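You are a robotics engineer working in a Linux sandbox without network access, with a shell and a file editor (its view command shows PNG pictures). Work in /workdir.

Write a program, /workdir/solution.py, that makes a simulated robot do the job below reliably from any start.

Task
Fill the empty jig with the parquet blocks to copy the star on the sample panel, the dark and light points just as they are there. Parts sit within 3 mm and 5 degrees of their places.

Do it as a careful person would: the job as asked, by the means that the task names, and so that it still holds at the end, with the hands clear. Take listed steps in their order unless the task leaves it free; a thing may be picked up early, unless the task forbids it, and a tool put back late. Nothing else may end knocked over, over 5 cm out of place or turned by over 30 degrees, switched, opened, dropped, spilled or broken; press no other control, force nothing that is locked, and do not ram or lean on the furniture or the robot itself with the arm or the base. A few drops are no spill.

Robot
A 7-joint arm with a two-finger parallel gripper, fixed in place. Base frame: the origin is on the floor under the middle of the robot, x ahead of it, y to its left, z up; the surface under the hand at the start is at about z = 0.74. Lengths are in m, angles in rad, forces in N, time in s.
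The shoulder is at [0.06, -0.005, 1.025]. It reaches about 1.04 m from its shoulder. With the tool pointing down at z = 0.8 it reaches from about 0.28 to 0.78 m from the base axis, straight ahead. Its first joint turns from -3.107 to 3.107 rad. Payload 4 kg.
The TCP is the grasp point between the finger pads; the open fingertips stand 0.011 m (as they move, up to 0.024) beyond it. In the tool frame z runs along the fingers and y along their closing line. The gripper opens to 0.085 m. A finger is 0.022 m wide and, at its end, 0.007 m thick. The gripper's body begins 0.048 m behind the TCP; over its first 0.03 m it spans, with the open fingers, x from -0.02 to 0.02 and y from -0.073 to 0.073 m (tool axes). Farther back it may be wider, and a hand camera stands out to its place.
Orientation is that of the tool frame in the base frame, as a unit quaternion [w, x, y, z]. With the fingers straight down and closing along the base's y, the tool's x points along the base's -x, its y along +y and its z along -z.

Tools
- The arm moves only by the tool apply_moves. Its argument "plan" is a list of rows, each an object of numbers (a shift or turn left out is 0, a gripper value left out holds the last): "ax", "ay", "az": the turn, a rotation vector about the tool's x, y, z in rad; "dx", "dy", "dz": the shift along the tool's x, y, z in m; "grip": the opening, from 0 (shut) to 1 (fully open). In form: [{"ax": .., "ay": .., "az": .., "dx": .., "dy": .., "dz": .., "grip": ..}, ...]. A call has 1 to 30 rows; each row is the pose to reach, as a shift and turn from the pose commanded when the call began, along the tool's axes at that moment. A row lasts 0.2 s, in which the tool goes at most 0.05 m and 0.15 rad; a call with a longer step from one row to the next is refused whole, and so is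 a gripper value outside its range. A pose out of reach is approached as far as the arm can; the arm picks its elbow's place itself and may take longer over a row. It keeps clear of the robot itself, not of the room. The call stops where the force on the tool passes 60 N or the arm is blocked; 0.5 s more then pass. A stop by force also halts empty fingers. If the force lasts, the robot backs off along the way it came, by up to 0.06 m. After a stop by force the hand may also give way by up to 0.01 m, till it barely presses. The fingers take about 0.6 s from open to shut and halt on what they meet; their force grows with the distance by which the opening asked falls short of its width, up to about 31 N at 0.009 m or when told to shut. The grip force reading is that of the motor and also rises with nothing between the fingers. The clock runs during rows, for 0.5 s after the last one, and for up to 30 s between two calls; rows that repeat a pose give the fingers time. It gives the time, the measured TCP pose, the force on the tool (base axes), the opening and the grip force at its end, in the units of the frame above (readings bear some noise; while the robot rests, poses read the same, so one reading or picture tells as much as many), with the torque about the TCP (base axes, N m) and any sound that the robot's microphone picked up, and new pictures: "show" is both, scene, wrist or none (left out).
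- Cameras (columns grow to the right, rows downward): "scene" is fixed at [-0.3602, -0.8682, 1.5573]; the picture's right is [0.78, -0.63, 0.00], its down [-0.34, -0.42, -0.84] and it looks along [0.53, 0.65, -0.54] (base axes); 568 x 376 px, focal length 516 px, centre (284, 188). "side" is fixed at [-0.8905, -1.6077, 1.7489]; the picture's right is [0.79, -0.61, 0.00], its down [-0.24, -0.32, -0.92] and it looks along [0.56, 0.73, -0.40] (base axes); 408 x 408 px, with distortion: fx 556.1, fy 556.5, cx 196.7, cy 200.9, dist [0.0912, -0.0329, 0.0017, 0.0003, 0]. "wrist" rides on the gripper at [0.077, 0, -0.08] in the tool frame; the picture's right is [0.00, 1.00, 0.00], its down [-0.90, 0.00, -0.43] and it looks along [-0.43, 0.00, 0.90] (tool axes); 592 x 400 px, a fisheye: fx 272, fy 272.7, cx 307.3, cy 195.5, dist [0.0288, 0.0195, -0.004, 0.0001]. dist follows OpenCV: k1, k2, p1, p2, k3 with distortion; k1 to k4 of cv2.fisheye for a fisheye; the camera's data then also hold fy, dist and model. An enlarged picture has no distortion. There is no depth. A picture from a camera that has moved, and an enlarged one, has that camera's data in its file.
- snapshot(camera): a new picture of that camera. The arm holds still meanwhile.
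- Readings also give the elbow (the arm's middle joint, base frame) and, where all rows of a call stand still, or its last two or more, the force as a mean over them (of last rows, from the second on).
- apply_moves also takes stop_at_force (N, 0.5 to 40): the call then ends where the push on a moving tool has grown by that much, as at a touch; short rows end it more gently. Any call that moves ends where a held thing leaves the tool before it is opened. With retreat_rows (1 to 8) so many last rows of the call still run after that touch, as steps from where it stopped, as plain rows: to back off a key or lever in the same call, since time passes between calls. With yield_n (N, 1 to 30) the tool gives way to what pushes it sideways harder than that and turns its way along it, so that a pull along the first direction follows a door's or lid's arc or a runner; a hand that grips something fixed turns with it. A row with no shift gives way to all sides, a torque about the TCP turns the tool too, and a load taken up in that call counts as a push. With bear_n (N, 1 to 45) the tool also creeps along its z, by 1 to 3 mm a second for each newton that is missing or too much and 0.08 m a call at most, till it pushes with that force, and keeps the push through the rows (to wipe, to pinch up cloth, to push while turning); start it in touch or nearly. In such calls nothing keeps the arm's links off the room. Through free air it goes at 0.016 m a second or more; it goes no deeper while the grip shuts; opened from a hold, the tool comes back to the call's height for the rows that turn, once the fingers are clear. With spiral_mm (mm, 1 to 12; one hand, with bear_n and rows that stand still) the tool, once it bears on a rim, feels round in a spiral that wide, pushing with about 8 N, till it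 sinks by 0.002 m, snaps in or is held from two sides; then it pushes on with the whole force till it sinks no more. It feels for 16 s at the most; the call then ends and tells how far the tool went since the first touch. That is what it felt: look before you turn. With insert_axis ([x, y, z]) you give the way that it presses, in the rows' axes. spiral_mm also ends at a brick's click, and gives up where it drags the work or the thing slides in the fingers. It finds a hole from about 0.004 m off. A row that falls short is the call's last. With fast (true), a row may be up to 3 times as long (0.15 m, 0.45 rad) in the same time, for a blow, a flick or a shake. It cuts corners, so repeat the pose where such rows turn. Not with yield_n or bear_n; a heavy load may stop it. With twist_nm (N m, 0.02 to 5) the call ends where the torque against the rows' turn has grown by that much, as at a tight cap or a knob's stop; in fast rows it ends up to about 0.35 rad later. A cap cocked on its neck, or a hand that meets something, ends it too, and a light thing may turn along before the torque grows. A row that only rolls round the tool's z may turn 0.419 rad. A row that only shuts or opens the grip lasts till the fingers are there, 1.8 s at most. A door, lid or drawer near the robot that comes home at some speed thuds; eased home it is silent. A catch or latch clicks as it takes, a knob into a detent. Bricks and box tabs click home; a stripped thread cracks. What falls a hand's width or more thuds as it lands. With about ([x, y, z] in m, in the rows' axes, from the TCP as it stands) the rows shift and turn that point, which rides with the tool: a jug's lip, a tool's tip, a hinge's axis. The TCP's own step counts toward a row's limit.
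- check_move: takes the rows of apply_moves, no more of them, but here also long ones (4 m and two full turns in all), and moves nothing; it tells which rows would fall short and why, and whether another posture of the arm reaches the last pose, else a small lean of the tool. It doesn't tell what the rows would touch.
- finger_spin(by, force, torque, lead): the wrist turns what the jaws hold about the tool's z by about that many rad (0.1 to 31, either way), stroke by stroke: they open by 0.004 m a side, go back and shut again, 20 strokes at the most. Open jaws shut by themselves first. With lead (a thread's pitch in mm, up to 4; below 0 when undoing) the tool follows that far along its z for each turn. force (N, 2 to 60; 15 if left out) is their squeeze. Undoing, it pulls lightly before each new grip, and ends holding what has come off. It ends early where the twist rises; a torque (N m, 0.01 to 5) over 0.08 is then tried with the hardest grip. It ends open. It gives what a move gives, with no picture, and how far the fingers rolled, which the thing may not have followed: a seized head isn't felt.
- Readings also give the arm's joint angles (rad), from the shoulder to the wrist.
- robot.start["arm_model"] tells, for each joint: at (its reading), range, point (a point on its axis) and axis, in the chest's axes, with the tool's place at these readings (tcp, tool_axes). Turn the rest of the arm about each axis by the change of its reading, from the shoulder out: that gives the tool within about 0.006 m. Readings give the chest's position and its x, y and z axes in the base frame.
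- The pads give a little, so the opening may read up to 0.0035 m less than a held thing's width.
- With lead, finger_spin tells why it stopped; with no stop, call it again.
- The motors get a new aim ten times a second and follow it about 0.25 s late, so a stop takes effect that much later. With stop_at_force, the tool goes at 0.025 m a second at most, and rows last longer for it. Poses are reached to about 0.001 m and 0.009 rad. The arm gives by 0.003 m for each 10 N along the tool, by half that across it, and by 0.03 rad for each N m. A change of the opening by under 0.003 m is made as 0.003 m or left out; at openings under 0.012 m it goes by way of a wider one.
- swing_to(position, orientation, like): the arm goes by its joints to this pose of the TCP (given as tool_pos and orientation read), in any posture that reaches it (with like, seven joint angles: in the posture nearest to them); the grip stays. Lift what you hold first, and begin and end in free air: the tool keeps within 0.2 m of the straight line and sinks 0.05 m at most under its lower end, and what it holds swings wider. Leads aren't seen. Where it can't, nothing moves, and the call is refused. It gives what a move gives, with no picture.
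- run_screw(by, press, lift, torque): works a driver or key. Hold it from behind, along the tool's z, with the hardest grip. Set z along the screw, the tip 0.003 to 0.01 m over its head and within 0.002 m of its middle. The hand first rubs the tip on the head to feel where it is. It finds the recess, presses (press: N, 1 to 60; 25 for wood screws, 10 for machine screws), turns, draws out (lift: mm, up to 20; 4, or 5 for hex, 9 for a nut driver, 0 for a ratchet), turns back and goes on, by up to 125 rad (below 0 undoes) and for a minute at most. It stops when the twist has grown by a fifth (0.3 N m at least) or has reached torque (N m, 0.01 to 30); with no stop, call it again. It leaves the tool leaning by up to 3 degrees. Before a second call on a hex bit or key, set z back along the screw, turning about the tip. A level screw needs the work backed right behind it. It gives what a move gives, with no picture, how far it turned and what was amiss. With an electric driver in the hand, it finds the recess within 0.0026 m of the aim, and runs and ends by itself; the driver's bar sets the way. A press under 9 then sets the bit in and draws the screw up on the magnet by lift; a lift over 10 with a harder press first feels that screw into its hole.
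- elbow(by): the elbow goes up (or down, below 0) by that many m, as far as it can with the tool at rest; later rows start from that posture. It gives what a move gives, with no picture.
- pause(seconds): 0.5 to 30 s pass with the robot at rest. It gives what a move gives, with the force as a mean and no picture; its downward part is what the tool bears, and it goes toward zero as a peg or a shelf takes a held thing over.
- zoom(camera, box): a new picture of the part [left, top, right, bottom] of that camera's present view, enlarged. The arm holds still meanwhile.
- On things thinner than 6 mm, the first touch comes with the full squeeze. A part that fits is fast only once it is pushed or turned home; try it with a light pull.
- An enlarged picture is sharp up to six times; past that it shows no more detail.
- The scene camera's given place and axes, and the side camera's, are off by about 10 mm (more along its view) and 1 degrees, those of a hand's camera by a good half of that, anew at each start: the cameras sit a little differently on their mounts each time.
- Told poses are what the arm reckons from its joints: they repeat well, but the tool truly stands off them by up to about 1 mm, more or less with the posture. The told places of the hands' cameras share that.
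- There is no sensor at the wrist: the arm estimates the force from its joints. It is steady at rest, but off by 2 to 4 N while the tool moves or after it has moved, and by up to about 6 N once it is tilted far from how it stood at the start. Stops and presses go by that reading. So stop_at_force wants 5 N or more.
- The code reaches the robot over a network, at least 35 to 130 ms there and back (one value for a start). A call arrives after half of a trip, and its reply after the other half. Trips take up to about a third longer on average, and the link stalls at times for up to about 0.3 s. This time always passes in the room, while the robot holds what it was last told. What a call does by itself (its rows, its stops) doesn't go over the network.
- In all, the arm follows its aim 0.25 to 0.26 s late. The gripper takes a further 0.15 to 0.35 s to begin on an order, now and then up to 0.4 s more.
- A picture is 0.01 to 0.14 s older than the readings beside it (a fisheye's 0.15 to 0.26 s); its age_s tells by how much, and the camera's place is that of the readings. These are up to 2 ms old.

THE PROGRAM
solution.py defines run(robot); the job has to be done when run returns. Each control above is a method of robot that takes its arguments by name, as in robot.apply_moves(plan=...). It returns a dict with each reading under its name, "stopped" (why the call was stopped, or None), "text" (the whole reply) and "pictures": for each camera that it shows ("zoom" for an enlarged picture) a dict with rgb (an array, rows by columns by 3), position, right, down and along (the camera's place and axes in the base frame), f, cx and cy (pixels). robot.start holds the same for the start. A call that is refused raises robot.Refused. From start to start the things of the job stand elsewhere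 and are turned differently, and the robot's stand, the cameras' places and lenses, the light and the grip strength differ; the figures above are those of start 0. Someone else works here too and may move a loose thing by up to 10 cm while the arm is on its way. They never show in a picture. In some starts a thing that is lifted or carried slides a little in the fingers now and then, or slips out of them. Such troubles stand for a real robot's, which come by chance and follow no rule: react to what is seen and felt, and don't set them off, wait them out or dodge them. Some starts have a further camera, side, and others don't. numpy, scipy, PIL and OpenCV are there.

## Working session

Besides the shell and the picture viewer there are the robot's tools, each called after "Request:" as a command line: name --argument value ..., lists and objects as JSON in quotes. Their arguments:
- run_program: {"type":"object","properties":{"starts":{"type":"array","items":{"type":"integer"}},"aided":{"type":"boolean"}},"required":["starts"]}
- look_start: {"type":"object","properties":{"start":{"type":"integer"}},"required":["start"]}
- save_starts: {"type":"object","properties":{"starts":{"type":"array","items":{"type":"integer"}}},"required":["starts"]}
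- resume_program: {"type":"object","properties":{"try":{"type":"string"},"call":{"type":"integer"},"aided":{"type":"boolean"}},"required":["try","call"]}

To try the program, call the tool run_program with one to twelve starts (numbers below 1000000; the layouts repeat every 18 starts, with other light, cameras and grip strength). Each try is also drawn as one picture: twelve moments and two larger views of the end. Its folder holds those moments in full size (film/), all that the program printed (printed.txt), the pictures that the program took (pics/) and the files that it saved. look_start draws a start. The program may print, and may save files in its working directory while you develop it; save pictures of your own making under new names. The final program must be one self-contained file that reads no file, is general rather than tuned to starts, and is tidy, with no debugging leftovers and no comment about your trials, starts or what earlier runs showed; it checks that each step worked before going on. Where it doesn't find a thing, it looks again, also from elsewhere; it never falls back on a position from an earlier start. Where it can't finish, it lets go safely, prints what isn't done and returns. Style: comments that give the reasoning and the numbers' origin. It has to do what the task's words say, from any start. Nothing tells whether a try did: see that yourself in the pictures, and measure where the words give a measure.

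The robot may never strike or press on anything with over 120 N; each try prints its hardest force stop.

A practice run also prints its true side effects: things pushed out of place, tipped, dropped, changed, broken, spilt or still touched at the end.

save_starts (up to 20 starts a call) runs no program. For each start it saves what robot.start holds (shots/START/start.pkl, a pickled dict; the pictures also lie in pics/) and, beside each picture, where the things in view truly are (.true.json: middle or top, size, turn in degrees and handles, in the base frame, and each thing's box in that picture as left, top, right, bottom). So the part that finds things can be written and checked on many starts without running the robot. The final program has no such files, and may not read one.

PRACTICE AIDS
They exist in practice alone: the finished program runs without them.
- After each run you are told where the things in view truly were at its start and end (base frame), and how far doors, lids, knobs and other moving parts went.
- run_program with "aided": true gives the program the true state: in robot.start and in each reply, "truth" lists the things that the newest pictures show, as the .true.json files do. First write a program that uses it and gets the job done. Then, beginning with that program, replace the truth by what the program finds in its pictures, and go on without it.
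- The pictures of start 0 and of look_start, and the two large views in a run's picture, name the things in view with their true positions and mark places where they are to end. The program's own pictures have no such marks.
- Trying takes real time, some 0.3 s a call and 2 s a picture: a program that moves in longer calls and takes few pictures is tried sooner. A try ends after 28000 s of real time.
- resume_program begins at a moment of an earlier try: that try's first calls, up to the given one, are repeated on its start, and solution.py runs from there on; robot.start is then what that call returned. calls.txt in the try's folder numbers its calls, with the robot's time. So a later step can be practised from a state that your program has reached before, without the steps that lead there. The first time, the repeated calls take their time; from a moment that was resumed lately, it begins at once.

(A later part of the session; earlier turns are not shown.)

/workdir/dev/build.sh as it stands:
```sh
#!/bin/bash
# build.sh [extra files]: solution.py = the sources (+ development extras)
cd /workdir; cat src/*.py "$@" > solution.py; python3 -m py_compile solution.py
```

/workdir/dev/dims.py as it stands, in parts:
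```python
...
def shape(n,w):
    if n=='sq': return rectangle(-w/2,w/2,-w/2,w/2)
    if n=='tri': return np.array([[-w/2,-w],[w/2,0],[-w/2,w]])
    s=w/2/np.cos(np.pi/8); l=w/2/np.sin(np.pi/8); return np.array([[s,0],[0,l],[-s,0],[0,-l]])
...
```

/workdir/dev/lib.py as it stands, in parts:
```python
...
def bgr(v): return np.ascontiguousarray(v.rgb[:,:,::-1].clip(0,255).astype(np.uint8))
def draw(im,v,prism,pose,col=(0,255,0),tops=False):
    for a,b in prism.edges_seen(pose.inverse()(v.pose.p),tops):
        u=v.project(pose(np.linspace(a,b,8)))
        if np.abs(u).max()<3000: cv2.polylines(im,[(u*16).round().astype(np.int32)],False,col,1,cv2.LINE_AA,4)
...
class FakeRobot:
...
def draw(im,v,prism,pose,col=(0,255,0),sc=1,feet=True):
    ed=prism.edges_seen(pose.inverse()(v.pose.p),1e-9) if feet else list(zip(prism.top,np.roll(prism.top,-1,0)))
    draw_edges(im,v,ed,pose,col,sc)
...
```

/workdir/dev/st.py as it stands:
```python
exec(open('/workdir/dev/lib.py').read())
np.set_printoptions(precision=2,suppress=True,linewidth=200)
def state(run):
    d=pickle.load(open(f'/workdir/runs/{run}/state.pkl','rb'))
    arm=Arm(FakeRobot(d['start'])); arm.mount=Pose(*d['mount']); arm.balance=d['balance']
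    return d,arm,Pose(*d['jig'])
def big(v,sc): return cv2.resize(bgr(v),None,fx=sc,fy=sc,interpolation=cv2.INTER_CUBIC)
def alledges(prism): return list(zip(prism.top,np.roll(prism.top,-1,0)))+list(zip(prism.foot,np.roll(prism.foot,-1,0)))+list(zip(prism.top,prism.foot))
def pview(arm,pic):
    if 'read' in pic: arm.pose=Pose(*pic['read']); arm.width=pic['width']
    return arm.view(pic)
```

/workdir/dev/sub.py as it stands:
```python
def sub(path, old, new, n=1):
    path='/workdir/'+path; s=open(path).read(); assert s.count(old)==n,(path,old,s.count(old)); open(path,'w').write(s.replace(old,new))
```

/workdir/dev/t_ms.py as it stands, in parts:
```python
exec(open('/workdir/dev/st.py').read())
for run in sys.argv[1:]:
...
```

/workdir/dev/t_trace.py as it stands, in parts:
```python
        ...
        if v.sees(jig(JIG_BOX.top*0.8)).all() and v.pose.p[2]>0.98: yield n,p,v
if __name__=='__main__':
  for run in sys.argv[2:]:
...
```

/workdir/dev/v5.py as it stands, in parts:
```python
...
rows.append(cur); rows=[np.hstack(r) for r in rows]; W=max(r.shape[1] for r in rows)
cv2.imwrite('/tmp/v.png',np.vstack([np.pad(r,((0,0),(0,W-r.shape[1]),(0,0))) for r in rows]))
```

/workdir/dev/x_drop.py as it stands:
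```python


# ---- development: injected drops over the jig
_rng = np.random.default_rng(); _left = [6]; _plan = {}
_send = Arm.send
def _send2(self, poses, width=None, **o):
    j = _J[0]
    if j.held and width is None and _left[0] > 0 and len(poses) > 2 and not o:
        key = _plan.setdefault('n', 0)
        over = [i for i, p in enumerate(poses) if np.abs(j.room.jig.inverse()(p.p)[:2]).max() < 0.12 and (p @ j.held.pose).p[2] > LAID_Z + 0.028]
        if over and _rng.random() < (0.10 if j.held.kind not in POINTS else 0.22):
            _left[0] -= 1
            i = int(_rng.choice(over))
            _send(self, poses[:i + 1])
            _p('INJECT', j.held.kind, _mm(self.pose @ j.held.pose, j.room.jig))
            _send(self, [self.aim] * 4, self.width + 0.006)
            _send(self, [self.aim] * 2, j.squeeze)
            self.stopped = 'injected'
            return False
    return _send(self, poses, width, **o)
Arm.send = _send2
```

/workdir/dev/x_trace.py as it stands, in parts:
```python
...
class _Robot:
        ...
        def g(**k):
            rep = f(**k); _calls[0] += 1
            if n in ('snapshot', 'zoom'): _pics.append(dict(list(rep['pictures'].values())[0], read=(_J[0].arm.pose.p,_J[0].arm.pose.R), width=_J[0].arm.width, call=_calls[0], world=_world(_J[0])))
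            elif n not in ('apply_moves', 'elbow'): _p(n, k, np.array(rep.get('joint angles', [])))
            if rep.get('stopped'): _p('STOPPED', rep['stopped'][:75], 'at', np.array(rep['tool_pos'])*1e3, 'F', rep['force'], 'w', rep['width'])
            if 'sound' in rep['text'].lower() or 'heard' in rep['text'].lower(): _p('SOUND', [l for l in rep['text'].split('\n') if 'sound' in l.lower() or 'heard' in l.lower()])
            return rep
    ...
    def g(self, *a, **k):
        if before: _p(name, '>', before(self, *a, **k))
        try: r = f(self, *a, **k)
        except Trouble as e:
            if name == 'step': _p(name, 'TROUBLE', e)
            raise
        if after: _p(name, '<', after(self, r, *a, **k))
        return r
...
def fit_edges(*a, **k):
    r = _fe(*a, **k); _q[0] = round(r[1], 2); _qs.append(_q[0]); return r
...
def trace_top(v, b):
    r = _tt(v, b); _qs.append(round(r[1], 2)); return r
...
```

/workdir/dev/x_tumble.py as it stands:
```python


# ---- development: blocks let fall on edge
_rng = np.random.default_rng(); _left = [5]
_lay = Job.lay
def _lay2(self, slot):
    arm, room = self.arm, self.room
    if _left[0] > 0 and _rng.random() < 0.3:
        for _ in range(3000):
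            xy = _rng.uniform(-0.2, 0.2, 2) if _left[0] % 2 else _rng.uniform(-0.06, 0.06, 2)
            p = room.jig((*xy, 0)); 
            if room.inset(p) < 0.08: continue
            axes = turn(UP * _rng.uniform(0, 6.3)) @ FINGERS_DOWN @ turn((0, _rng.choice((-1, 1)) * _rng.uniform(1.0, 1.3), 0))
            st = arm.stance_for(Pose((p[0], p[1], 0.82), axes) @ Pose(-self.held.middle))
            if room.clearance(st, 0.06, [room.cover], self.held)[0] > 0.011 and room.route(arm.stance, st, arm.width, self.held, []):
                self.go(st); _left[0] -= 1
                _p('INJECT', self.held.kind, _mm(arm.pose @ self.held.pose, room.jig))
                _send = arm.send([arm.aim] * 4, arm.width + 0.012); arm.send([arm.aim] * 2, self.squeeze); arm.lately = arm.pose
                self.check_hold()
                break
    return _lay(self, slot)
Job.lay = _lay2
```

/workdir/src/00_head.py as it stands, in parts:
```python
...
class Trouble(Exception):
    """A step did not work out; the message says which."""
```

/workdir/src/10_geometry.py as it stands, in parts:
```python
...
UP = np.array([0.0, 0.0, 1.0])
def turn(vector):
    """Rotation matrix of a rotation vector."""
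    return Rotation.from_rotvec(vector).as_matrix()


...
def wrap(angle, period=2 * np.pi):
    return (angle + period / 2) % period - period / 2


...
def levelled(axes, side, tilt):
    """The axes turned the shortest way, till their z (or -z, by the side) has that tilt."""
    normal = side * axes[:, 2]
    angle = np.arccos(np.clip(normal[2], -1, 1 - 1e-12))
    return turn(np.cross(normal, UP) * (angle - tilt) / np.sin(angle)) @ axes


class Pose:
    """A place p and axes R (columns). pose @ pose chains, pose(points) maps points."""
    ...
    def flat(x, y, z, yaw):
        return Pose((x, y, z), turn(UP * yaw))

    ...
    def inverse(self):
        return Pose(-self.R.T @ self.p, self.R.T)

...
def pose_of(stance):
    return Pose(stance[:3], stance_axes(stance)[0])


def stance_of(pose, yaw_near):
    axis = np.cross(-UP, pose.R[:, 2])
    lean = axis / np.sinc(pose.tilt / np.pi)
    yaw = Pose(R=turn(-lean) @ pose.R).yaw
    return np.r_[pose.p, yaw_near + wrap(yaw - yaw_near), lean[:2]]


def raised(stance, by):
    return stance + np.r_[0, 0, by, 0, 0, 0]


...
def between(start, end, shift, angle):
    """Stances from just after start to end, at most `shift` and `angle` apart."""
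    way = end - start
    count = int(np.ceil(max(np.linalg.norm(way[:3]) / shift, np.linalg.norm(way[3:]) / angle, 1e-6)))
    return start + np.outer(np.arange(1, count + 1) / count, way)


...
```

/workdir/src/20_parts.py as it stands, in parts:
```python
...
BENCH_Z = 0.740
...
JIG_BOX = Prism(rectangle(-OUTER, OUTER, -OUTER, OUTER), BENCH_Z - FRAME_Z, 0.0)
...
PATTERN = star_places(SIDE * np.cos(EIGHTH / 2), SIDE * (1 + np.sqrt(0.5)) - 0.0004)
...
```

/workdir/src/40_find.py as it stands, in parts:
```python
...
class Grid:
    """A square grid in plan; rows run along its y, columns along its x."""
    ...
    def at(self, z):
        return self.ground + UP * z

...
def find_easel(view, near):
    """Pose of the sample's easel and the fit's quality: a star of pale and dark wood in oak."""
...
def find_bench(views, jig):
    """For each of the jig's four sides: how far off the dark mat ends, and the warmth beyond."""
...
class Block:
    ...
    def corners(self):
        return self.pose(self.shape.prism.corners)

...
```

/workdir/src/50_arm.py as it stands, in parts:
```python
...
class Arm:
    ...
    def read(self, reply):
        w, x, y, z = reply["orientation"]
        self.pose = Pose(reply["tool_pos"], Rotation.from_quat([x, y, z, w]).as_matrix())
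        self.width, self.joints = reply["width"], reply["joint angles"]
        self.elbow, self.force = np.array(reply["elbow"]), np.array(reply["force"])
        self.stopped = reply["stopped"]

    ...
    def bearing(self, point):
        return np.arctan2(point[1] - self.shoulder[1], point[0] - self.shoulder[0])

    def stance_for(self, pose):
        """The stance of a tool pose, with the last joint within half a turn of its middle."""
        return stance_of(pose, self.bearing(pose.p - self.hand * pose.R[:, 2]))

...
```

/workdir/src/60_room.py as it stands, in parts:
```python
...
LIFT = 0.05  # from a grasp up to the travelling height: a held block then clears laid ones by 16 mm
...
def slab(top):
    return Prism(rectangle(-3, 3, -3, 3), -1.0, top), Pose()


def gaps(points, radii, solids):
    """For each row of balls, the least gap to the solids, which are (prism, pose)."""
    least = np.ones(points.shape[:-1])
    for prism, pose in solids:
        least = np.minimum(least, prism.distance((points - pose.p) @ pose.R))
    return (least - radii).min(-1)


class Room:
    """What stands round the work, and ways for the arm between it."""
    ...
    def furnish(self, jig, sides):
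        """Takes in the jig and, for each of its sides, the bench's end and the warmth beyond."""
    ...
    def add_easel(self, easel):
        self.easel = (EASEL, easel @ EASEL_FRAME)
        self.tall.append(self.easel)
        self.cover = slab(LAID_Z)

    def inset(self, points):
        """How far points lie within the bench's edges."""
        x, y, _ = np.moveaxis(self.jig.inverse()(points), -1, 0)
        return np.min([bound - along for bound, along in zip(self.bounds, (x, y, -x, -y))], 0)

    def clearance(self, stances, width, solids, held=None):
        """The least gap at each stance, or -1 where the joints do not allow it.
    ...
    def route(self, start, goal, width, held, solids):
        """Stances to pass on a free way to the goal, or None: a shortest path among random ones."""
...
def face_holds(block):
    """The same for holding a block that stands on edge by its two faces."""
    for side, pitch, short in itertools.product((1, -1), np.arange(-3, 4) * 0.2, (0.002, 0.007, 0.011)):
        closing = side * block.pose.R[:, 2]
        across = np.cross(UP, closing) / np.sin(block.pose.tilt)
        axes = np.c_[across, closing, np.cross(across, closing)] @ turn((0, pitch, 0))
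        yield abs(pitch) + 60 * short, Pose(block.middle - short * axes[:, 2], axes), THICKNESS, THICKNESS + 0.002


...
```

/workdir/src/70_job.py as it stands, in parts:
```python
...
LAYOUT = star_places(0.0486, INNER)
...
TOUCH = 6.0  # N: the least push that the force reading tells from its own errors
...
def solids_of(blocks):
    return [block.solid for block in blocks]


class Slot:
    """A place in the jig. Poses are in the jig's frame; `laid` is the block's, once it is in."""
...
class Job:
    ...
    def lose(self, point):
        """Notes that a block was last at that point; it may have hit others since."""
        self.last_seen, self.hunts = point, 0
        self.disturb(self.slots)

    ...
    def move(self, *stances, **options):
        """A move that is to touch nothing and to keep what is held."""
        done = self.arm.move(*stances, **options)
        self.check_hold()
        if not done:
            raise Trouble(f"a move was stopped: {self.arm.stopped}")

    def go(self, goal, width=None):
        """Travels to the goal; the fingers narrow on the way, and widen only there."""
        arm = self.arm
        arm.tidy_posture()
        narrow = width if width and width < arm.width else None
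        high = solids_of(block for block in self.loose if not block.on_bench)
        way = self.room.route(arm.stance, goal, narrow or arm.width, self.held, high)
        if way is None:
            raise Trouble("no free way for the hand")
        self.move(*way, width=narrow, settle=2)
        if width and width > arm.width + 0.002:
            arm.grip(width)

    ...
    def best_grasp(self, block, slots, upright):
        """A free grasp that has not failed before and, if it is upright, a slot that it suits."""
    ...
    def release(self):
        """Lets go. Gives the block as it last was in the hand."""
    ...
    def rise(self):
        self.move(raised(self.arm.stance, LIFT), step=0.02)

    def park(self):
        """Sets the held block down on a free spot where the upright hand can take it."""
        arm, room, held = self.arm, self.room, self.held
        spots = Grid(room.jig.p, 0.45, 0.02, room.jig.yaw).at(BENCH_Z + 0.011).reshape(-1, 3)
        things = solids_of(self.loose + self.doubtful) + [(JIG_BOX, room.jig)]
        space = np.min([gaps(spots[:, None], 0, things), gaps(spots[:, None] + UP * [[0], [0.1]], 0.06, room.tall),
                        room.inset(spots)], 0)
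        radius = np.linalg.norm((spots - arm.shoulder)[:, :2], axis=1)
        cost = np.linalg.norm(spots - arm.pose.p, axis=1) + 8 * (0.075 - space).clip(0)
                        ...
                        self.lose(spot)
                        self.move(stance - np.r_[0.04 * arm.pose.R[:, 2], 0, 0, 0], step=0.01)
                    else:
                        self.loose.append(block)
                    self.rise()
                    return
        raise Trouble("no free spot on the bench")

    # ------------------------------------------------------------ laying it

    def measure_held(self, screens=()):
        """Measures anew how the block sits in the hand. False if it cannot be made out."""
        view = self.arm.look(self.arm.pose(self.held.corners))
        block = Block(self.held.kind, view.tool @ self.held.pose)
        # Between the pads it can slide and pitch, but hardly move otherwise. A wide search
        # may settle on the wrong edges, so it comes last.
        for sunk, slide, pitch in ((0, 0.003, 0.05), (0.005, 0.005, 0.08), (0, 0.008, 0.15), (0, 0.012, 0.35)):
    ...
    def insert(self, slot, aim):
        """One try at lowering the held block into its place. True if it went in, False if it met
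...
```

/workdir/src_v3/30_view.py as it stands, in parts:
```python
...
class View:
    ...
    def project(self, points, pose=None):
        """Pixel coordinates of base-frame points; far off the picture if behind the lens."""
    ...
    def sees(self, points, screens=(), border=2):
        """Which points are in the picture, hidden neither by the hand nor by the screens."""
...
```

```bash
cd /workdir && cat > dev/t_tt.py <<'EOF'
exec(open('/workdir/dev/st.py').read())
def close_views(run):
    d,arm,jig=state(run); J=None
    for n,p in enumerate(d['pics']):
        w=p['world']
        if p.get('dist') is not None or w['held'] or not any(l for k,l in w['laid']): J=None; continue
        v=pview(arm,p)
        if v.pose.p[2]<0.98: continue
        L=[(i,Block(k,jig@Pose(*l))) for i,(k,l) in enumerate(w['laid']) if l]
        if v.sees(jig(JIG_BOX.top*0.8)).all():
            J,q=fit_edges(v,jig_edges,jig,(0.002,0.002,0.0005,0.002,0.002,0.004),[b.solid for i,b in L],0.002); continue
        if J is None: continue
        i,b=min(L,key=lambda t:np.linalg.norm((lambda u:(u.max(0)+u.min(0))/2)(v.project(t[1].corners))-v.size/2))
        yield n+1,i,v,Block(b.kind,J@jig.inverse()@b.pose),J
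if __name__=='__main__':
    ims=[];Q=[]
    for run in sys.argv[1:]:
        for n,i,v,b,J in close_views(run):
            pose,q=trace_top(v,b); Q.append(q)
            if q<0.75:
                print(run,n,i,b.kind,'%.2f'%q,end='; ')
                im=bgr(v); draw(im,v,b.shape.prism,pose,feet=False); im=cv2.resize(im,(400,400)); cv2.putText(im,f'{run} p{n} {q:.2f}',(5,15),0,0.5,(0,0,255),1); ims.append(im)
    print('\n',len(Q),np.percentile(Q,[0,1,5,25,50]))
    ims=ims[::max(1,len(ims)//8)][:8]; ims+=[np.zeros((400,400,3),np.uint8)]*(8-len(ims))
    cv2.imwrite('/tmp/v.png',np.vstack([np.hstack(ims[:4]),np.hstack(ims[4:])]))
EOF
python3 dev/t_tt.py $(cd runs; ls -d 015_* 016_* 017_*)
```

```text
015_start22 101 7 triangle 0.61; 015_start22 125 7 triangle 0.63; 015_start23 27 7 triangle 0.63; 015_start27 22 7 triangle 0.68; 015_start27 115 7 triangle 0.68; 015_start28 43 7 triangle 0.66; 015_start28 59 4 triangle 0.72; 015_start28 62 7 triangle 0.67; 015_start28 88 7 triangle 0.55; 016_start0 46 7 triangle 0.58; 016_start0 55 7 triangle 0.57; 016_start0 82 7 triangle 0.57; 016_start0 123 7 triangle 0.55; 016_start0 134 7 triangle 0.55; 016_start0 240 7 triangle 0.55; 016_start0 252 7 triangle 0.55; 016_start0 264 7 triangle 0.55; 016_start0 276 7 triangle 0.55; 016_start0 288 7 triangle 0.55; 016_start1 46 7 triangle 0.58; 016_start1 84 7 triangle 0.67; 016_start1 157 7 triangle 0.63; 016_start1 190 7 triangle 0.70; 016_start1 245 7 triangle 0.55; 016_start1 262 7 triangle 0.64; 016_start2 48 7 triangle 0.57; 016_start2 272 7 triangle 0.57; 016_start3 69 7 triangle 0.66; 016_start3 80 7 triangle 0.64; 016_start3 96 7 triangle 0.66; 016_start3 121 7 triangle 0.67; 016_start3 325 7 triangle 0.70; 017_start0 37 7 triangle 0.59; 017_start0 44 3 square 0.74; 017_start0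 94 11 dark 0.71; 017_start0 107 7 triangle 0.55; 017_start0 158 7 triangle 0.55; 017_start2 59 7 triangle 0.62; 017_start2 95 7 triangle 0.55; 017_start2 105 7 triangle 0.55; 017_start2 162 7 triangle 0.55; 017_start2 191 7 triangle 0.74; 017_start4 46 7 triangle 0.61; 017_start4 68 4 triangle 0.72; 017_start4 71 7 triangle 0.55; 017_start4 85 4 triangle 0.74; 017_start4 88 7 triangle 0.58; 017_start4 103 7 triangle 0.74; 017_start4 173 7 triangle 0.66; 017_start4 207 7 triangle 0.59; 017_start6 125 4 triangle 0.72; 017_start6 128 7 triangle 0.68; 
 1156 [0.55 0.55 0.75 0.98 1.  ]
```

View /tmp/v.png

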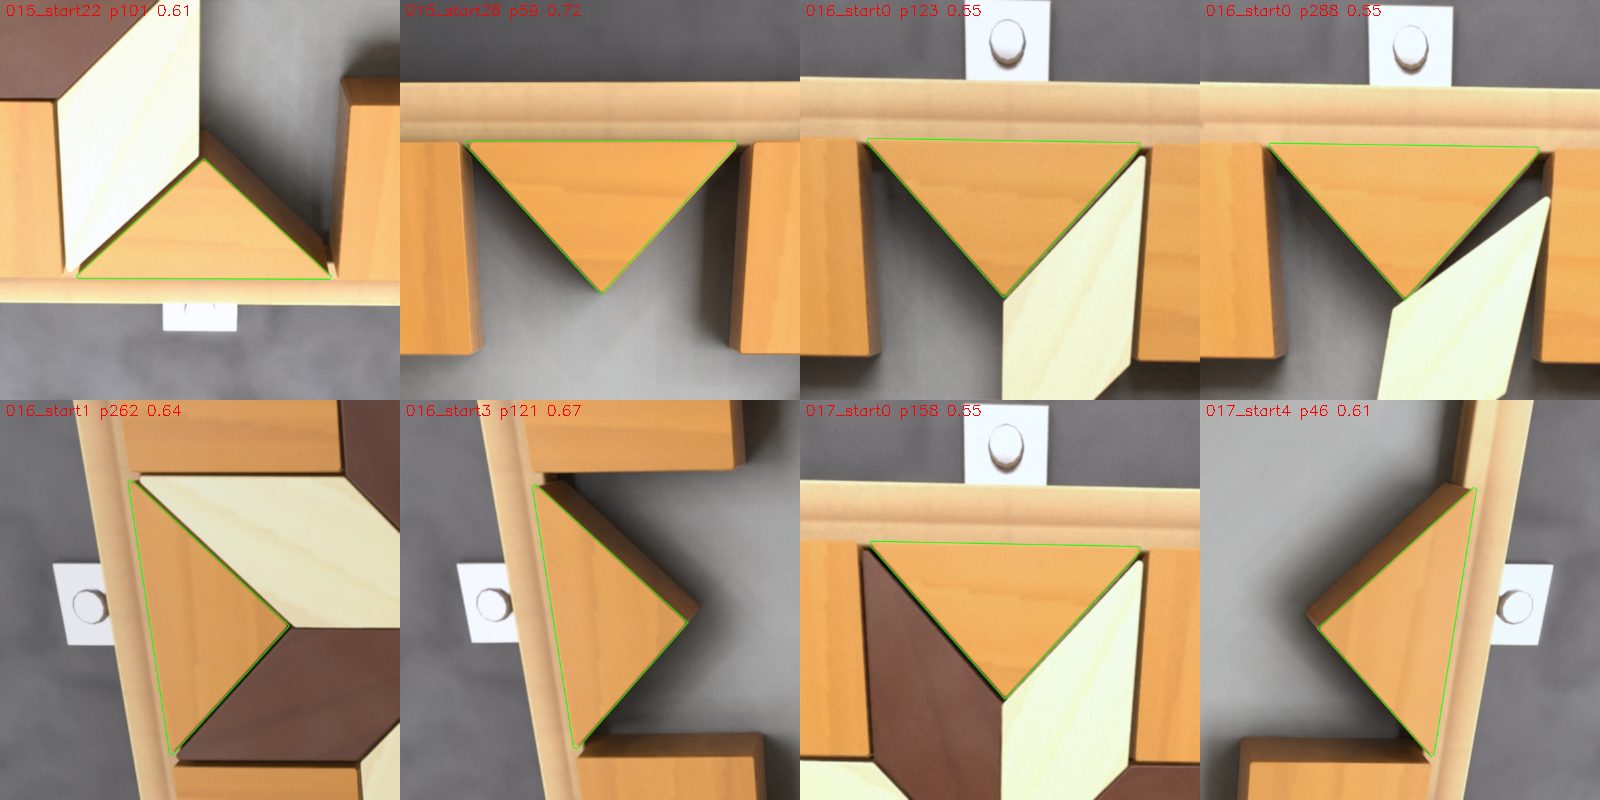

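```bash
cd /workdir && sed -i 's/_left = \[5\]/_left2 = [3]/; s/_left\[0\]/_left2[0]/g; s/if _left2\[0\] > 0 and _rng.random() < 0.3:/if _left2[0] > 0 and self.held.kind != "square" and _rng.random() < 0.3:/; s/0\.82), axes/_rng.uniform(0.82, 0.85)), axes/; s/turn((0, _rng.choice((-1, 1)) \* _rng.uniform(1.0, 1.3), 0))/turn(heading(_rng.uniform(0, 6.3)) * _rng.uniform(0.8, 1.3))/' dev/x_tumble.py && sed -i 's/_left = \[6\]/_left = [4]/; s/0.10 if j.held.kind not in POINTS else 0.22/0.03 if j.held.kind not in POINTS else 0.2/' dev/x_drop.py && dev/build.sh dev/x_trace.py dev/x_drop.py dev/x_tumble.py; tail -18 solution.py | cut -c1-170
```

```text
_lay = Job.lay
def _lay2(self, slot):
    arm, room = self.arm, self.room
    if _left2[0] > 0 and self.held.kind != "square" and _rng.random() < 0.3:
        for _ in range(3000):
            xy = _rng.uniform(-0.2, 0.2, 2) if _left2[0] % 2 else _rng.uniform(-0.06, 0.06, 2)
            p = room.jig((*xy, 0)); 
            if room.inset(p) < 0.08: continue
            axes = turn(UP * _rng.uniform(0, 6.3)) @ FINGERS_DOWN @ turn(heading(_rng.uniform(0, 6.3)) * _rng.uniform(0.8, 1.3))
            st = arm.stance_for(Pose((p[0], p[1], _rng.uniform(0.82, 0.85)), axes) @ Pose(-self.held.middle))
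            if room.clearance(st, 0.06, [room.cover], self.held)[0] > 0.011 and room.route(arm.stance, st, arm.width, self.held, []):
                self.go(st); _left2[0] -= 1
                _p('INJECT', self.held.kind, _mm(arm.pose @ self.held.pose, room.jig))
                _send = arm.send([arm.aim] * 4, arm.width + 0.012); arm.send([arm.aim] * 2, self.squeeze); arm.lately = arm.pose
                self.check_hold()
                break
    return _lay(self, slot)
Job.lay = _lay2
```

Request:
run_program --starts '[7,8,11,12]'

```text
start 7: the program ran to its end; ended at 3711 s after 2301 calls; force stops 0; side effects: none; picture: runs/018_start7/film.png
truly, at the start (base frame, m): walnut diamond middle [0.123, 0.549, 0.751], turned -8.0 degrees; maple diamond middle [0.479, 0.32, 0.751], turned 148.0 degrees; walnut diamond middle [0.393, 0.198, 0.751], turned -24.0 degrees; maple diamond middle [0.153, 0.714, 0.751], turned -59.0 degrees; walnut diamond middle [0.153, 0.832, 0.751], turned 121.0 degrees; maple diamond middle [0.535, 0.217, 0.751], turned -41.0 degrees; walnut diamond middle [0.467, 0.13, 0.751], turned -127.0 degrees; maple diamond middle [0.034, 0.663, 0.751], turned 90.0 degrees; oak triangle middle [-0.05, 0.583, 0.751], turned 11.0 degrees; oak triangle middle [0.272, 0.305, 0.751], turned -107.0 degrees; oak triangle middle [0.189, 0.391, 0.751], turned 159.0 degrees; oak triangle middle [0.599, 0.479, 0.751], turned 128.0 degrees; oak square middle [0.282, 0.657, 0.751], turned -147.0 degrees; oak square middle [0.543, 0.388, 0.751], turned 57.0 degrees; oak square middle [0.245, 0.805, 0.751], turned 98.0 degrees; oak square middle [0.629, 0.344, 0.751], turned -35.0 degrees
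truly, at the end (base frame, m): walnut diamond middle [0.123, 0.549, 0.751], turned -8.0 degrees; maple diamond middle [0.479, 0.32, 0.751], turned 148.0 degrees; walnut diamond middle [0.393, 0.198, 0.751], turned -24.0 degrees; maple diamond middle [0.153, 0.714, 0.751], turned -59.0 degrees; walnut diamond middle [0.153, 0.832, 0.751], turned 121.0 degrees; maple diamond middle [0.535, 0.217, 0.751], turned -41.0 degrees; walnut diamond middle [0.467, 0.13, 0.751], turned -127.0 degrees; maple diamond middle [0.034, 0.663, 0.751], turned 90.0 degrees; oak triangle middle [-0.05, 0.583, 0.751], turned 11.0 degrees; oak triangle middle [0.27, 0.425, 0.763], turned -135.0 degrees; oak triangle middle [0.27, 0.526, 0.763], turned 135.0 degrees; oak triangle middle [0.331, 0.236, 0.758], turned -52.0 degrees; oak square middle [0.32, 0.566, 0.763], turned -45.0 degrees; oak square middle [0.41, 0.476, 0.763], turned -45.0 degrees; oak square middle [0.245, 0.805, 0.751], turned 98.0 degrees; oak square middle [0.32, 0.386, 0.763], turned -135.0 degrees
Setback: a triangle block slipped out of the fingers.
Not done: a square block is not laid; a triangle block is not laid; a triangle block is not laid; a dark block is not laid; a dark block is not laid; a dark block is not laid; a dark block is not laid; a light block is not laid; a light block is not laid; a light block is not laid; a light block is not laid.
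laid 5 calls 2301 pics 679 secs 5395

start 8: the program ran to its end; ended at 2820 s after 1989 calls; force stops 0; side effects: none; picture: runs/018_start8/film.png
truly, at the start (base frame, m): walnut diamond middle [0.248, 0.623, 0.751], turned -177.0 degrees; maple diamond middle [0.237, 0.076, 0.751], turned -13.0 degrees; walnut diamond middle [0.538, -0.088, 0.751], turned -8.0 degrees; maple diamond middle [0.251, 0.37, 0.751], turned -178.0 degrees; walnut diamond middle [0.278, 0.51, 0.751], turned 148.0 degrees; maple diamond middle [0.251, -0.085, 0.751], turned 150.0 degrees; walnut diamond middle [0.453, -0.097, 0.751], turned -10.0 degrees; maple diamond middle [0.542, 0.456, 0.751], turned 29.0 degrees; oak triangle middle [0.364, 0.44, 0.751], turned -171.0 degrees; oak triangle middle [0.446, 0.009, 0.751], turned -61.0 degrees; oak triangle middle [0.447, 0.496, 0.751], turned 8.0 degrees; oak triangle middle [0.334, 0.057, 0.751], turned 103.0 degrees; oak square middle [0.626, 0.454, 0.751], turned 7.0 degrees; oak square middle [0.522, 0.102, 0.751], turned 104.0 degrees; oak square middle [0.674, 0.554, 0.751], turned -179.0 degrees; oak square middle [0.645, 0.018, 0.751], turned -180.0 degrees
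truly, at the end (base frame, m): walnut diamond middle [0.248, 0.623, 0.751], turned -177.0 degrees; maple diamond middle [0.237, 0.076, 0.751], turned -13.0 degrees; walnut diamond middle [0.538, -0.088, 0.751], turned -8.0 degrees; maple diamond middle [0.251, 0.37, 0.751], turned -178.0 degrees; walnut diamond middle [0.278, 0.51, 0.751], turned 148.0 degrees; maple diamond middle [0.251, -0.085, 0.751], turned 150.0 degrees; walnut diamond middle [0.453, -0.097, 0.751], turned -10.0 degrees; maple diamond middle [0.542, 0.456, 0.751], turned 29.0 degrees; oak triangle middle [0.414, 0.331, 0.763], turned 90.0 degrees; oak triangle middle [0.446, 0.009, 0.751], turned -61.0 degrees; oak triangle middle [0.413, 0.189, 0.763], turned -90.0 degrees; oak triangle middle [0.357, 0.073, 0.758], turned 16.0 degrees; oak square middle [0.626, 0.454, 0.751], turned 7.0 degrees; oak square middle [0.476, 0.197, 0.763], turned -89.0 degrees; oak square middle [0.674, 0.554, 0.751], turned -179.0 degrees; oak square middle [0.645, 0.018, 0.751], turned -180.0 degrees
Setback: a square block slipped out of the fingers.
Setback: a triangle block slipped out of the fingers.
Setback: a triangle block slipped out of the fingers.
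Not done: a square block is not laid; a square block is not laid; a square block is not laid; a triangle block is not laid; a triangle block is not laid; a dark block is not laid; a dark block is not laid; a dark block is not laid; a dark block is not laid; a light block is not laid; a light block is not laid; a light block is not laid; a light block is not laid.
laid 3 calls 1989 pics 645 secs 4548

start 11: the program ran to its end; ended at 472 s after 269 calls; force stops 0; side effects: none; picture: runs/018_start11/film.png
truly, at the start (base frame, m): walnut diamond middle [0.245, 0.542, 0.751], turned -47.0 degrees; maple diamond middle [0.336, 0.183, 0.751], turned 112.0 degrees; walnut diamond middle [0.586, 0.105, 0.751], turned 145.0 degrees; maple diamond middle [0.43, 0.087, 0.751], turned -111.0 degrees; walnut diamond middle [0.296, 0.429, 0.751], turned 123.0 degrees; maple diamond middle [0.644, 0.202, 0.751], turned 71.0 degrees; walnut diamond middle [0.757, 0.175, 0.751], turned 131.0 degrees; maple diamond middle [0.152, 0.319, 0.751], turned 69.0 degrees; oak triangle middle [0.354, 0.37, 0.751], turned 165.0 degrees; oak triangle middle [0.703, 0.11, 0.751], turned -136.0 degrees; oak triangle middle [0.124, 0.44, 0.751], turned 79.0 degrees; oak triangle middle [0.626, -0.011, 0.751], turned -127.0 degrees; oak square middle [0.399, 0.491, 0.751], turned 0.0 degrees; oak square middle [0.522, 0.016, 0.751], turned -50.0 degrees; oak square middle [0.293, 0.281, 0.751], turned 77.0 degrees; oak square middle [0.724, 0.268, 0.751], turned -123.0 degrees
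truly, at the end (base frame, m): walnut diamond middle [0.245, 0.542, 0.751], turned -47.0 degrees; maple diamond middle [0.336, 0.183, 0.751], turned 112.0 degrees; walnut diamond middle [0.586, 0.105, 0.751], turned 145.0 degrees; maple diamond middle [0.43, 0.087, 0.751], turned -111.0 degrees; walnut diamond middle [0.296, 0.429, 0.751], turned 123.0 degrees; maple diamond middle [0.644, 0.202, 0.751], turned 71.0 degrees; walnut diamond middle [0.757, 0.175, 0.751], turned 131.0 degrees; maple diamond middle [0.152, 0.319, 0.751], turned 69.0 degrees; oak triangle middle [0.725, -0.004, 0.758], turned -92.0 degrees; oak triangle middle [0.513, 0.214, 0.763], turned -45.0 degrees; oak triangle middle [0.124, 0.44, 0.751], turned 79.0 degrees; oak triangle middle [0.411, 0.214, 0.763], turned -135.0 degrees; oak square middle [0.462, 0.353, 0.763], turned -135.0 degrees; oak square middle [0.462, 0.174, 0.763], turned 45.0 degrees; oak square middle [0.372, 0.264, 0.763], turned -135.0 degrees; oak square middle [0.725, 0.267, 0.751], turned -122.0 degrees
Setback: a triangle block slipped out of the fingers.
Setback: a triangle block slipped out of the fingers.
Setback: no free way for the hand.
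Setback: no free way for the hand.
Setback: no free way for the hand.
Setback: no free way for the hand.
Setback: no free way for the hand.
Setback: no free way for the hand.
Setback: no free way for the hand.
Setback: no free way for the hand.
Setback: no free way for the hand.
Setback: no free way for the hand.
Setback: no free way for the hand.
Setback: no free way for the hand.
Setback: no free way for the hand.
Setback: no free way for the hand.
Setback: no free way for the hand.
Setback: no free way for the hand.
Setback: no free way for the hand.
Setback: no free way for the hand.
Setback: no free way for the hand.
Setback: no free way for the hand.
Setback: no free way for the hand.
Setback: no free way for the hand.
Setback: no free way for the hand.
Setback: no free way for the hand.
Setback: no free way for the hand.
Setback: no free way for the hand.
Setback: no free way for the hand.
Setback: no free way for the hand.
Setback: no free way for the hand.
Setback: no free way for the hand.
Setback: no free way for the hand.
Setback: no free way for the hand.
Setback: no free way for the hand.
Setback: no free way for the hand.
Setback: no free way for the hand.
Setback: no free way for the hand.
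Setback: no free way for the hand.
Setback: no free way for the hand.
Giving up: no free way for the hand.
Not done: a square block is not laid; a triangle block is not laid; a triangle block is not laid; a dark block is not laid; a dark block is not laid; a dark block is not laid; a dark block is not laid; a light block is not laid; a light block is not laid; a light block is not laid; a light block is not laid.
laid 5 calls 269 pics 74 secs 657

start 12: the program ran to its end; ended at 1095 s after 869 calls; force stops 0; side effects: none; picture: runs/018_start12/film.png
truly, at the start (base frame, m): walnut diamond middle [0.66, 0.539, 0.751], turned -60.0 degrees; maple diamond middle [0.565, 0.016, 0.751], turned 123.0 degrees; walnut diamond middle [0.353, 0.133, 0.751], turned 178.0 degrees; maple diamond middle [0.389, 0.449, 0.751], turned 174.0 degrees; walnut diamond middle [0.387, 0.566, 0.751], turned -178.0 degrees; maple diamond middle [0.475, -0.188, 0.751], turned 76.0 degrees; walnut diamond middle [0.632, -0.149, 0.751], turned -18.0 degrees; maple diamond middle [0.512, 0.602, 0.751], turned -112.0 degrees; oak triangle middle [0.633, 0.319, 0.751], turned 6.0 degrees; oak triangle middle [0.534, -0.08, 0.751], turned 100.0 degrees; oak triangle middle [0.354, 0.247, 0.751], turned -143.0 degrees; oak triangle middle [0.797, 0.077, 0.751], turned -149.0 degrees; oak square middle [0.534, 0.389, 0.751], turned 169.0 degrees; oak square middle [0.68, 0.087, 0.751], turned -73.0 degrees; oak square middle [0.488, 0.496, 0.751], turned 78.0 degrees; oak square middle [0.391, -0.096, 0.751], turned 146.0 degrees
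truly, at the end (base frame, m): walnut diamond middle [0.494, 0.254, 0.763], turned 21.0 degrees; maple diamond middle [0.496, 0.164, 0.763], turned -23.0 degrees; walnut diamond middle [0.532, 0.165, 0.763], turned 22.0 degrees; maple diamond middle [0.532, 0.254, 0.763], turned -23.0 degrees; walnut diamond middle [0.558, 0.228, 0.763], turned -67.0 degrees; maple diamond middle [0.558, 0.191, 0.763], turned 67.0 degrees; walnut diamond middle [0.47, 0.19, 0.763], turned 112.0 degrees; maple diamond middle [0.468, 0.227, 0.763], turned -113.0 degrees; oak triangle middle [0.442, 0.21, 0.763], turned 180.0 degrees; oak triangle middle [0.514, 0.138, 0.763], turned -90.0 degrees; oak triangle middle [0.513, 0.281, 0.763], turned 90.0 degrees; oak triangle middle [0.584, 0.21, 0.763], turned 0.0 degrees; oak square middle [0.576, 0.273, 0.763], turned 0.0 degrees; oak square middle [0.576, 0.146, 0.763], turned 180.0 degrees; oak square middle [0.45, 0.272, 0.763], turned -90.0 degrees; oak square middle [0.45, 0.146, 0.763], turned 180.0 degrees
Setback: a triangle block slipped out of the fingers.
Setback: a triangle block slipped out of the fingers.
Setback: a dark block slipped out of the fingers.
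Setback: a light block slipped out of the fingers.
Setback: a light block slipped out of the fingers.
Setback: a light block slipped out of the fingers.
Done: all sixteen blocks lie in their places.
laid 16 calls 869 pics 284 secs 1703
```

```bash
cd /workdir; for s in 7 8 11; do echo == $s; grep -n "INJECT" runs/018_start$s/trace.txt | cut -c1-120; n=$(grep -n "INJECT" runs/018_start$s/trace.txt | tail -1 | cut -d: -f1); tail -n +$n runs/018_start$s/trace.txt | grep -vE "grip <|settle|adopt|measure_jig|look_again|hunt <|inspect" | cut -c1-140 | head -22; done
```

```text
== 7
93:[162|p39] INJECT triangle [-30.49  50.74  80.84] y74.81 t51.79
[162|p39] INJECT triangle [-30.49  50.74  80.84] y74.81 t51.79
[164|p39] step TROUBLE a triangle block slipped out of the fingers
[164|p39] hunt > 0 ['triangle'] [-36.3   56.85]
[171|p42] find_stray < 0.93 triangle@[-26.47  52.81] z767.9 t88.6
[174|p43] measure_stray < q1.0 triangle@[-26.81  53.19] z771.6 t89.9
[176|p44] measure_stray < q0.99 triangle@[-27.17  53.38] z770.9 t89.8
[176|p44] take > triangle@[-27.17  53.38] z770.9 t89.8 c0.42 upFalse st[ 0.26  0.48  0.8   3.1  -0.    0.  ] open40
[183|p44] take < w21.8 held [ 0.   11.   30.74] y180.00 t90.00
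[192|p44] park < dark@[133.43 370.29] ['triangle']
[192|p44] hunt > 0 ['triangle'] [-160.   40.]
[203|p47] find_stray < 0.93 triangle@[-158.21   66.28] z758.4 t89.9
[205|p48] measure_stray < q0.93 triangle@[-157.56   66.4 ] z760.7 t89.9
[207|p49] measure_stray < q0.0 None
[207|p49] hunt > 0 ['triangle'] [-157.96   55.41]
[214|p52] find_stray < 0.93 triangle@[-173.73  -19.64] z758.6 t89.0
[216|p53] measure_stray < q0.93 triangle@[-173.58  -19.28] z760.8 t89.9
[218|p54] measure_stray < q0.93 triangle@[-175.05  -19.5 ] z760.4 t89.9
[218|p54] take > triangle@[-175.05  -19.5 ] z760.4 t89.9 c0.12 upFalse st[ 0.2   0.35  0.79  3.91 -0.   -0.  ] open40
[223|p54] take < w21.8 held [ -0.   -11.    25.74] y180.00 t90.00
[230|p54] park < dark@[133.43 370.29] ['triangle']
[230|p54] hunt > 0 ['triangle'] [-160.    0.]
[237|p57] find_stray < 0.92 triangle@[-159.31  -29.06] z761.2 t89.9
== 8
26:[66|p20] INJECT square [ 62.56 -61.95  40.96] y-179.75 t0.11
41:[91|p28] INJECT triangle [-55.36 -14.02  83.89] y157.82 t47.10
67:[136|p40] INJECT triangle [  23.66 -119.28   65.14] y178.10 t65.09
[136|p40] INJECT triangle [  23.66 -119.28   65.14] y178.10 t65.09
[138|p40] step TROUBLE a triangle block slipped out of the fingers
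[139|p40] hunt > 0 ['triangle'] [  22.98 -109.32]
[154|p47] hunt > 0 ['triangle'] [  37.93 -151.49]
[162|p50] find_stray < 0.88 triangle@[  44.5  -134.37] z752.9 t89.3
[164|p51] measure_stray < q0.97 triangle@[  44.72 -134.14] z753.2 t89.6
[166|p52] measure_stray < q0.96 triangle@[  45.62 -134.18] z753.8 t90.0
[166|p52] take > triangle@[  45.62 -134.18] z753.8 t90.0 c0.12 upFalse st[ 0.46  0.11  0.78  0.06 -0.   -0.  ] open40
[171|p52] take < w21.8 held [  0.   -11.    25.74] y180.00 t90.00
[178|p52] park < dark@[-135.05  251.02] ['triangle']
[178|p52] hunt > 0 ['triangle'] [  80. -180.]
[194|p59] take > triangle@[  85.23 -188.64] c0.00 upTrue st[ 0.5   0.07  0.78  2.71  0.   -0.  ] open52
[199|p59] take < w35.5 held [ 0.    0.   13.68] y-90.00 t0.00
[199|p59] lay > slot 7 triangle
[201|p60] measure_held < True q1.0 [-0.05  0.2  13.55] y-89.87 t0.00 w35.5
[211|p61] insert < True aim [0. 0.] F[ 0.8 -0.8  1.5]
[211|p61] lay < True [0.   0.33] 0.12
[217|p64] hunt > 0 ['triangle'] [ -58.82 -187.83]
[231|p72] hunt > 0 ['triangle'] [ -59.3 -188.9]
[238|p75] find_stray < 0.89 triangle@[ -64.07 -188.19] z758.4 t88.2
[240|p76] measure_stray < q0.96 triangle@[ -64.24 -188.01] z759.4 t90.0
[242|p77] measure_stray < q1.0 triangle@[ -64.05 -187.33] z759.3 t90.0
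== 11
26:[76|p23] INJECT triangle [ 107.24 -123.44   79.17] y-42.08 t54.06
104:[208|p55] INJECT triangle [-48.79  38.25  76.81] y-142.05 t60.23
[208|p55] INJECT triangle [-48.79  38.25  76.81] y-142.05 t60.23
[210|p55] step TROUBLE a triangle block slipped out of the fingers
[210|p55] hunt > 0 ['triangle'] [-48.55  47.63]
[219|p58] find_stray < 0.88 triangle@[-45.32  50.24] z795.1 t2.5
[221|p59] measure_stray < q0.82 triangle@[-45.51  49.66] z796.9 t1.1
[223|p60] measure_stray < q1.0 triangle@[-45.31  49.02] z796.0 t0.0
[223|p60] take > triangle@[-45.31  49.02] z796.0 t0.0 c0.00 upTrue st[ 0.39  0.27  0.81  1.1   0.   -0.  ] open52
[228|p60] take < w35.5 held [ 0.    0.   13.68] y90.00 t0.00
[228|p60] lay > slot 6 triangle
[230|p61] measure_held < True q0.93 [-0.27  0.2  13.6 ] y90.24 t0.00 w35.5
[239|p62] insert < True aim [0. 0.] F[-0.2 -0.6 -0.9]
[239|p62] lay < True [0.27 0.04] -0.09
[249|p69] hunt > 0 ['triangle'] [   2.12 -373.74]
[256|p72] find_stray < 0.91 triangle@[   6.41 -372.27] z758.3 t89.0
[258|p73] measure_stray < q0.96 triangle@[   6.4  -371.77] z759.9 t90.0
[260|p74] measure_stray < q1.0 triangle@[   6.18 -371.33] z759.6 t89.9
[260|p74] take > triangle@[   6.18 -371.33] z759.6 t89.9 c0.12 upFalse st[ 0.72 -0.    0.79  2.62 -0.    0.  ] open40
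[265|p74] take < w22.0 held [ 0.   11.   25.74] y180.00 t90.00
[265|p74] step TROUBLE no free way for the hand
[265|p74] step TROUBLE no free way for the hand
[265|p74] step TROUBLE no free way for the hand
[265|p74] step TROUBLE no free way for the hand
```

```bash
cd /workdir && cat > dev/mkjob.py <<'EOF'
exec(open('/workdir/dev/st.py').read())
def mkjob(run,n):
    """The job as it stood at picture n."""
    d,arm,jig=state(run); j=Job(FakeRobot(d['start'])); j.arm=arm; j.room=room=Room(arm)
    views=[pview(arm,p) for p in d['pics'][:12] if p.get('dist') is not None]
    room.furnish(jig,find_bench(views[1:5],jig))
    easel,q=max((find_easel(v,jig.p) for v in views[1:6]),key=lambda f:f[1]); room.add_easel(easel)
    p=d['pics'][n-1]; w=p['world']; pview(arm,p); arm.aim=arm.pose
    j.slots=[Slot(k,a,b) for (k,l),(_,a),(_,b) in zip(w['laid'],PATTERN,LAYOUT)]
    for s,(k,l) in zip(j.slots,w['laid']): s.laid=l and Pose(*l)
    j.loose=[Block(k,Pose(a,b)) for k,a,b in w['loose']]
    j.held=w['held'] and Block(w['held'][0],Pose(*w['held'][1:]))
    arm.joints=list(arm.joints); arm.joints[6]=wrap(stance_of(arm.pose,0)[3]-arm.bearing(arm.pose.p))
    arm.tidy_posture=lambda:None
    return j
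EOF
cat > /tmp/t.py <<'EOF'
exec(open('/workdir/dev/mkjob.py').read())
j=mkjob('018_start11',74); arm=j.arm
b=[b for b in j.loose if b.on_edge][0]; _,g,_=j.best_grasp(b,[],False); j.loose.remove(b)
j.held=Block(b.kind,pose_of(g.stance).inverse()@b.pose); arm.width=0.022; arm.pose=arm.aim=pose_of(raised(g.stance,LIFT))
def go(goal,width=None):
    s=arm.stance; print(s,goal); way=np.vstack([s,between(s,goal,0.012,0.08)])
    print(j.room.clearance(way,arm.width,[j.room.cover],j.held)*1e3); print(j.room.route(s,goal,arm.width,j.held,[])); sys.exit()
j.go=go; j.park()
EOF
python3 /tmp/t.py
```

```text
[ 0.72 -0.    0.84  2.63  0.   -0.  ] [ 0.71 -0.01  0.83  2.63  0.8  -0.45]
[   17.48    16.51    15.8     15.35 -1000.   -1000.   -1000.   -1000.   -1000.      18.23    19.59    21.19    23.  ]
None
```

```bash
cd /workdir && cat >> dev/sub.py <<'EOF'
def between(path,a,b,new):
    s=open('/workdir/'+path).read(); i=s.index(a); k=s.index(b,i); open('/workdir/'+path,'w').write(s[:i]+new+s[k:])
EOF
cat > /tmp/e5.py <<'EOF'
import sys; sys.path.insert(0,'/workdir/dev')
from sub import sub, between
J='src/70_job.py'; R='src/60_room.py'
between(J,'    def park(self):','    # ------------------------------------------------------------ laying it','''    def resting_places(self):
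        """(block, stance) for setting the held block down where the upright hand can take it, best first."""
        arm, room, held = self.arm, self.room, self.held
        spots = Grid(room.jig.p, 0.45, 0.02, room.jig.yaw).at(BENCH_Z + 0.011).reshape(-1, 3)
        things = solids_of(self.loose + self.doubtful) + [(JIG_BOX, room.jig)]
        space = np.min([gaps(spots[:, None], 0, things), gaps(spots[:, None] + UP * [[0], [0.1]], 0.06, room.tall),
                        room.inset(spots)], 0)
        radius = np.linalg.norm((spots - arm.shoulder)[:, :2], axis=1)
        cost = np.linalg.norm(spots - arm.pose.p, axis=1) + 8 * (0.075 - space).clip(0)
        cost[(space < 0.052) | (radius < 0.32) | (radius > 0.66)] = np.inf
        # A block held by its faces is stood on one edge, 0.7 rad from flat at most. That is past the
        # tipping point of each kind (0.83 for a triangle on its long side), so it then falls flat.
        leans = itertools.product((1, -1), (0.6, 0.7)) if held.on_edge else [(1, 0.0)]
        rests = [levelled(arm.pose.R @ held.pose.R, side, tilt) for side, tilt in leans]
        for spot in spots[np.argsort(cost)[:np.isfinite(cost).sum()]]:
            for angle, rest in itertools.product(sorted(np.arange(-7, 8) * 0.4, key=abs), rests):
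                block = Block(held.kind, Pose(R=turn(UP * angle) @ rest))
                block.pose.p += np.r_[(spot - block.middle)[:2], BENCH_Z - block.corners[:, 2].min()]
                stance = raised(arm.stance_for(block.pose @ held.pose.inverse()), 0.001)
                if (room.clearance(stance, arm.width + 0.012, things + [slab(BENCH_Z - 0.004)])[0] > 0.005
                        and room.clearance(raised(stance, LIFT), arm.width, [room.cover], held)[0] > 0.008):
                    yield block, stance

    def park(self):
        """Sets the held block down on the bench."""
        arm = self.arm
        for block, stance in itertools.islice(self.resting_places(), 60):
            if self.way_to(raised(stance, LIFT), arm.width):
                break
        else:
            raise Trouble("no free spot on the bench")
        self.go(raised(stance, LIFT))
        self.move(raised(stance, 0.018))
        arm.move(stance, step=0.005, settle=1, stop_at_force=TOUCH + 2)
        self.release()
        if block.pose.tilt > 0.5:  # it leans on one finger, which is drawn out from under it
            self.troubles += 1
            self.lose(block.middle)
            self.move(stance - np.r_[0.04 * arm.pose.R[:, 2], 0, 0, 0], step=0.01)
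        else:
            self.loose.append(block)
        self.rise()

''')
sub(J,'''    def go(self, goal, width=None):
''','''    def way_to(self, goal, width):
        high = solids_of(block for block in self.loose if not block.on_bench)
        return self.room.route(self.arm.stance, goal, width, self.held, high)

    def go(self, goal, width=None):
''')
sub(J,'''        high = solids_of(block for block in self.loose if not block.on_bench)
        way = self.room.route(arm.stance, goal, narrow or arm.width, self.held, high)
''','''        way = self.way_to(goal, narrow or arm.width)
''')
sub(R,'''(0.002, 0.007, 0.011)):''','''(0.007, 0.011, 0.002)):''')
sub(R,'''abs(pitch) + 60 * short,''','''abs(pitch) + 60 * abs(short - 0.007),''')
EOF
python3 /tmp/e5.py; cat > /tmp/t.py <<'EOF'
exec(open('/workdir/dev/mkjob.py').read())
for run,n in (('018_start11',74),('018_start7',44),('018_start7',54),('018_start8',52),('017_start2',83),('017_start4',18)):
    j=mkjob(run,n); arm=j.arm
    b=[b for b in j.loose if b.on_edge][0]; _,g,_=j.best_grasp(b,[],False); j.loose.remove(b)
    j.held=Block(b.kind,pose_of(g.stance).inverse()@b.pose); arm.width=0.022; arm.pose=arm.aim=pose_of(raised(g.stance,LIFT))
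    t=time.time()
    for k,(bl,st) in enumerate(j.resting_places()):
        w=j.way_to(raised(st,LIFT),arm.width)
        if w: break
    print(run,b.kind,'cost %.2f'%g.cost,k,len(w),'%.2f'%bl.pose.tilt,st,'%.1fs'%(time.time()-t))
EOF
python3 /tmp/t.py
```

```text
018_start11 triangle cost 0.00 2 2 0.60 [ 0.71 -0.02  0.78 -3.26  0.96 -0.11] 7.4s
018_start7 triangle cost 0.00 0 2 0.60 [ 0.2   0.37  0.78 -2.38  0.71  0.67] 0.8s
018_start7 triangle cost 0.00 0 1 0.60 [ 0.19  0.38  0.78  3.91 -0.7  -0.67] 0.0s
018_start8 triangle cost 0.00 0 1 0.70 [0.5  0.06 0.78 0.46 0.78 0.39] 0.0s
017_start2 light cost 0.24 0 1 0.60 [ 0.5  -0.04  0.78 -2.53  0.8   0.56] 0.0s
017_start4 square cost 0.00 0 2 0.60 [ 0.32  0.4   0.78  1.2  -0.35 -0.9 ] 0.2s
```

```bash
cd /workdir && sed -i 's/_left2 = \[3\]/_left2 = [6]/; s/self.held.kind != "square" and _rng.random() < 0.3/self.held.kind != "square" and (_left2[0] > 3 or slot.is_point) and _rng.random() < 0.5/' dev/x_tumble.py && cat >> dev/x_tumble.py <<'EOF'
_step = Job.step
Job.step = lambda self: self.steps < 130 and _step(self)
EOF
dev/build.sh dev/x_trace.py dev/x_tumble.py; python3 dev/lint.py | grep -v "unused local\|long"
```

```text
unused globals ['_b']
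unknown attrs set() unused attrs {'share_seen'}
```

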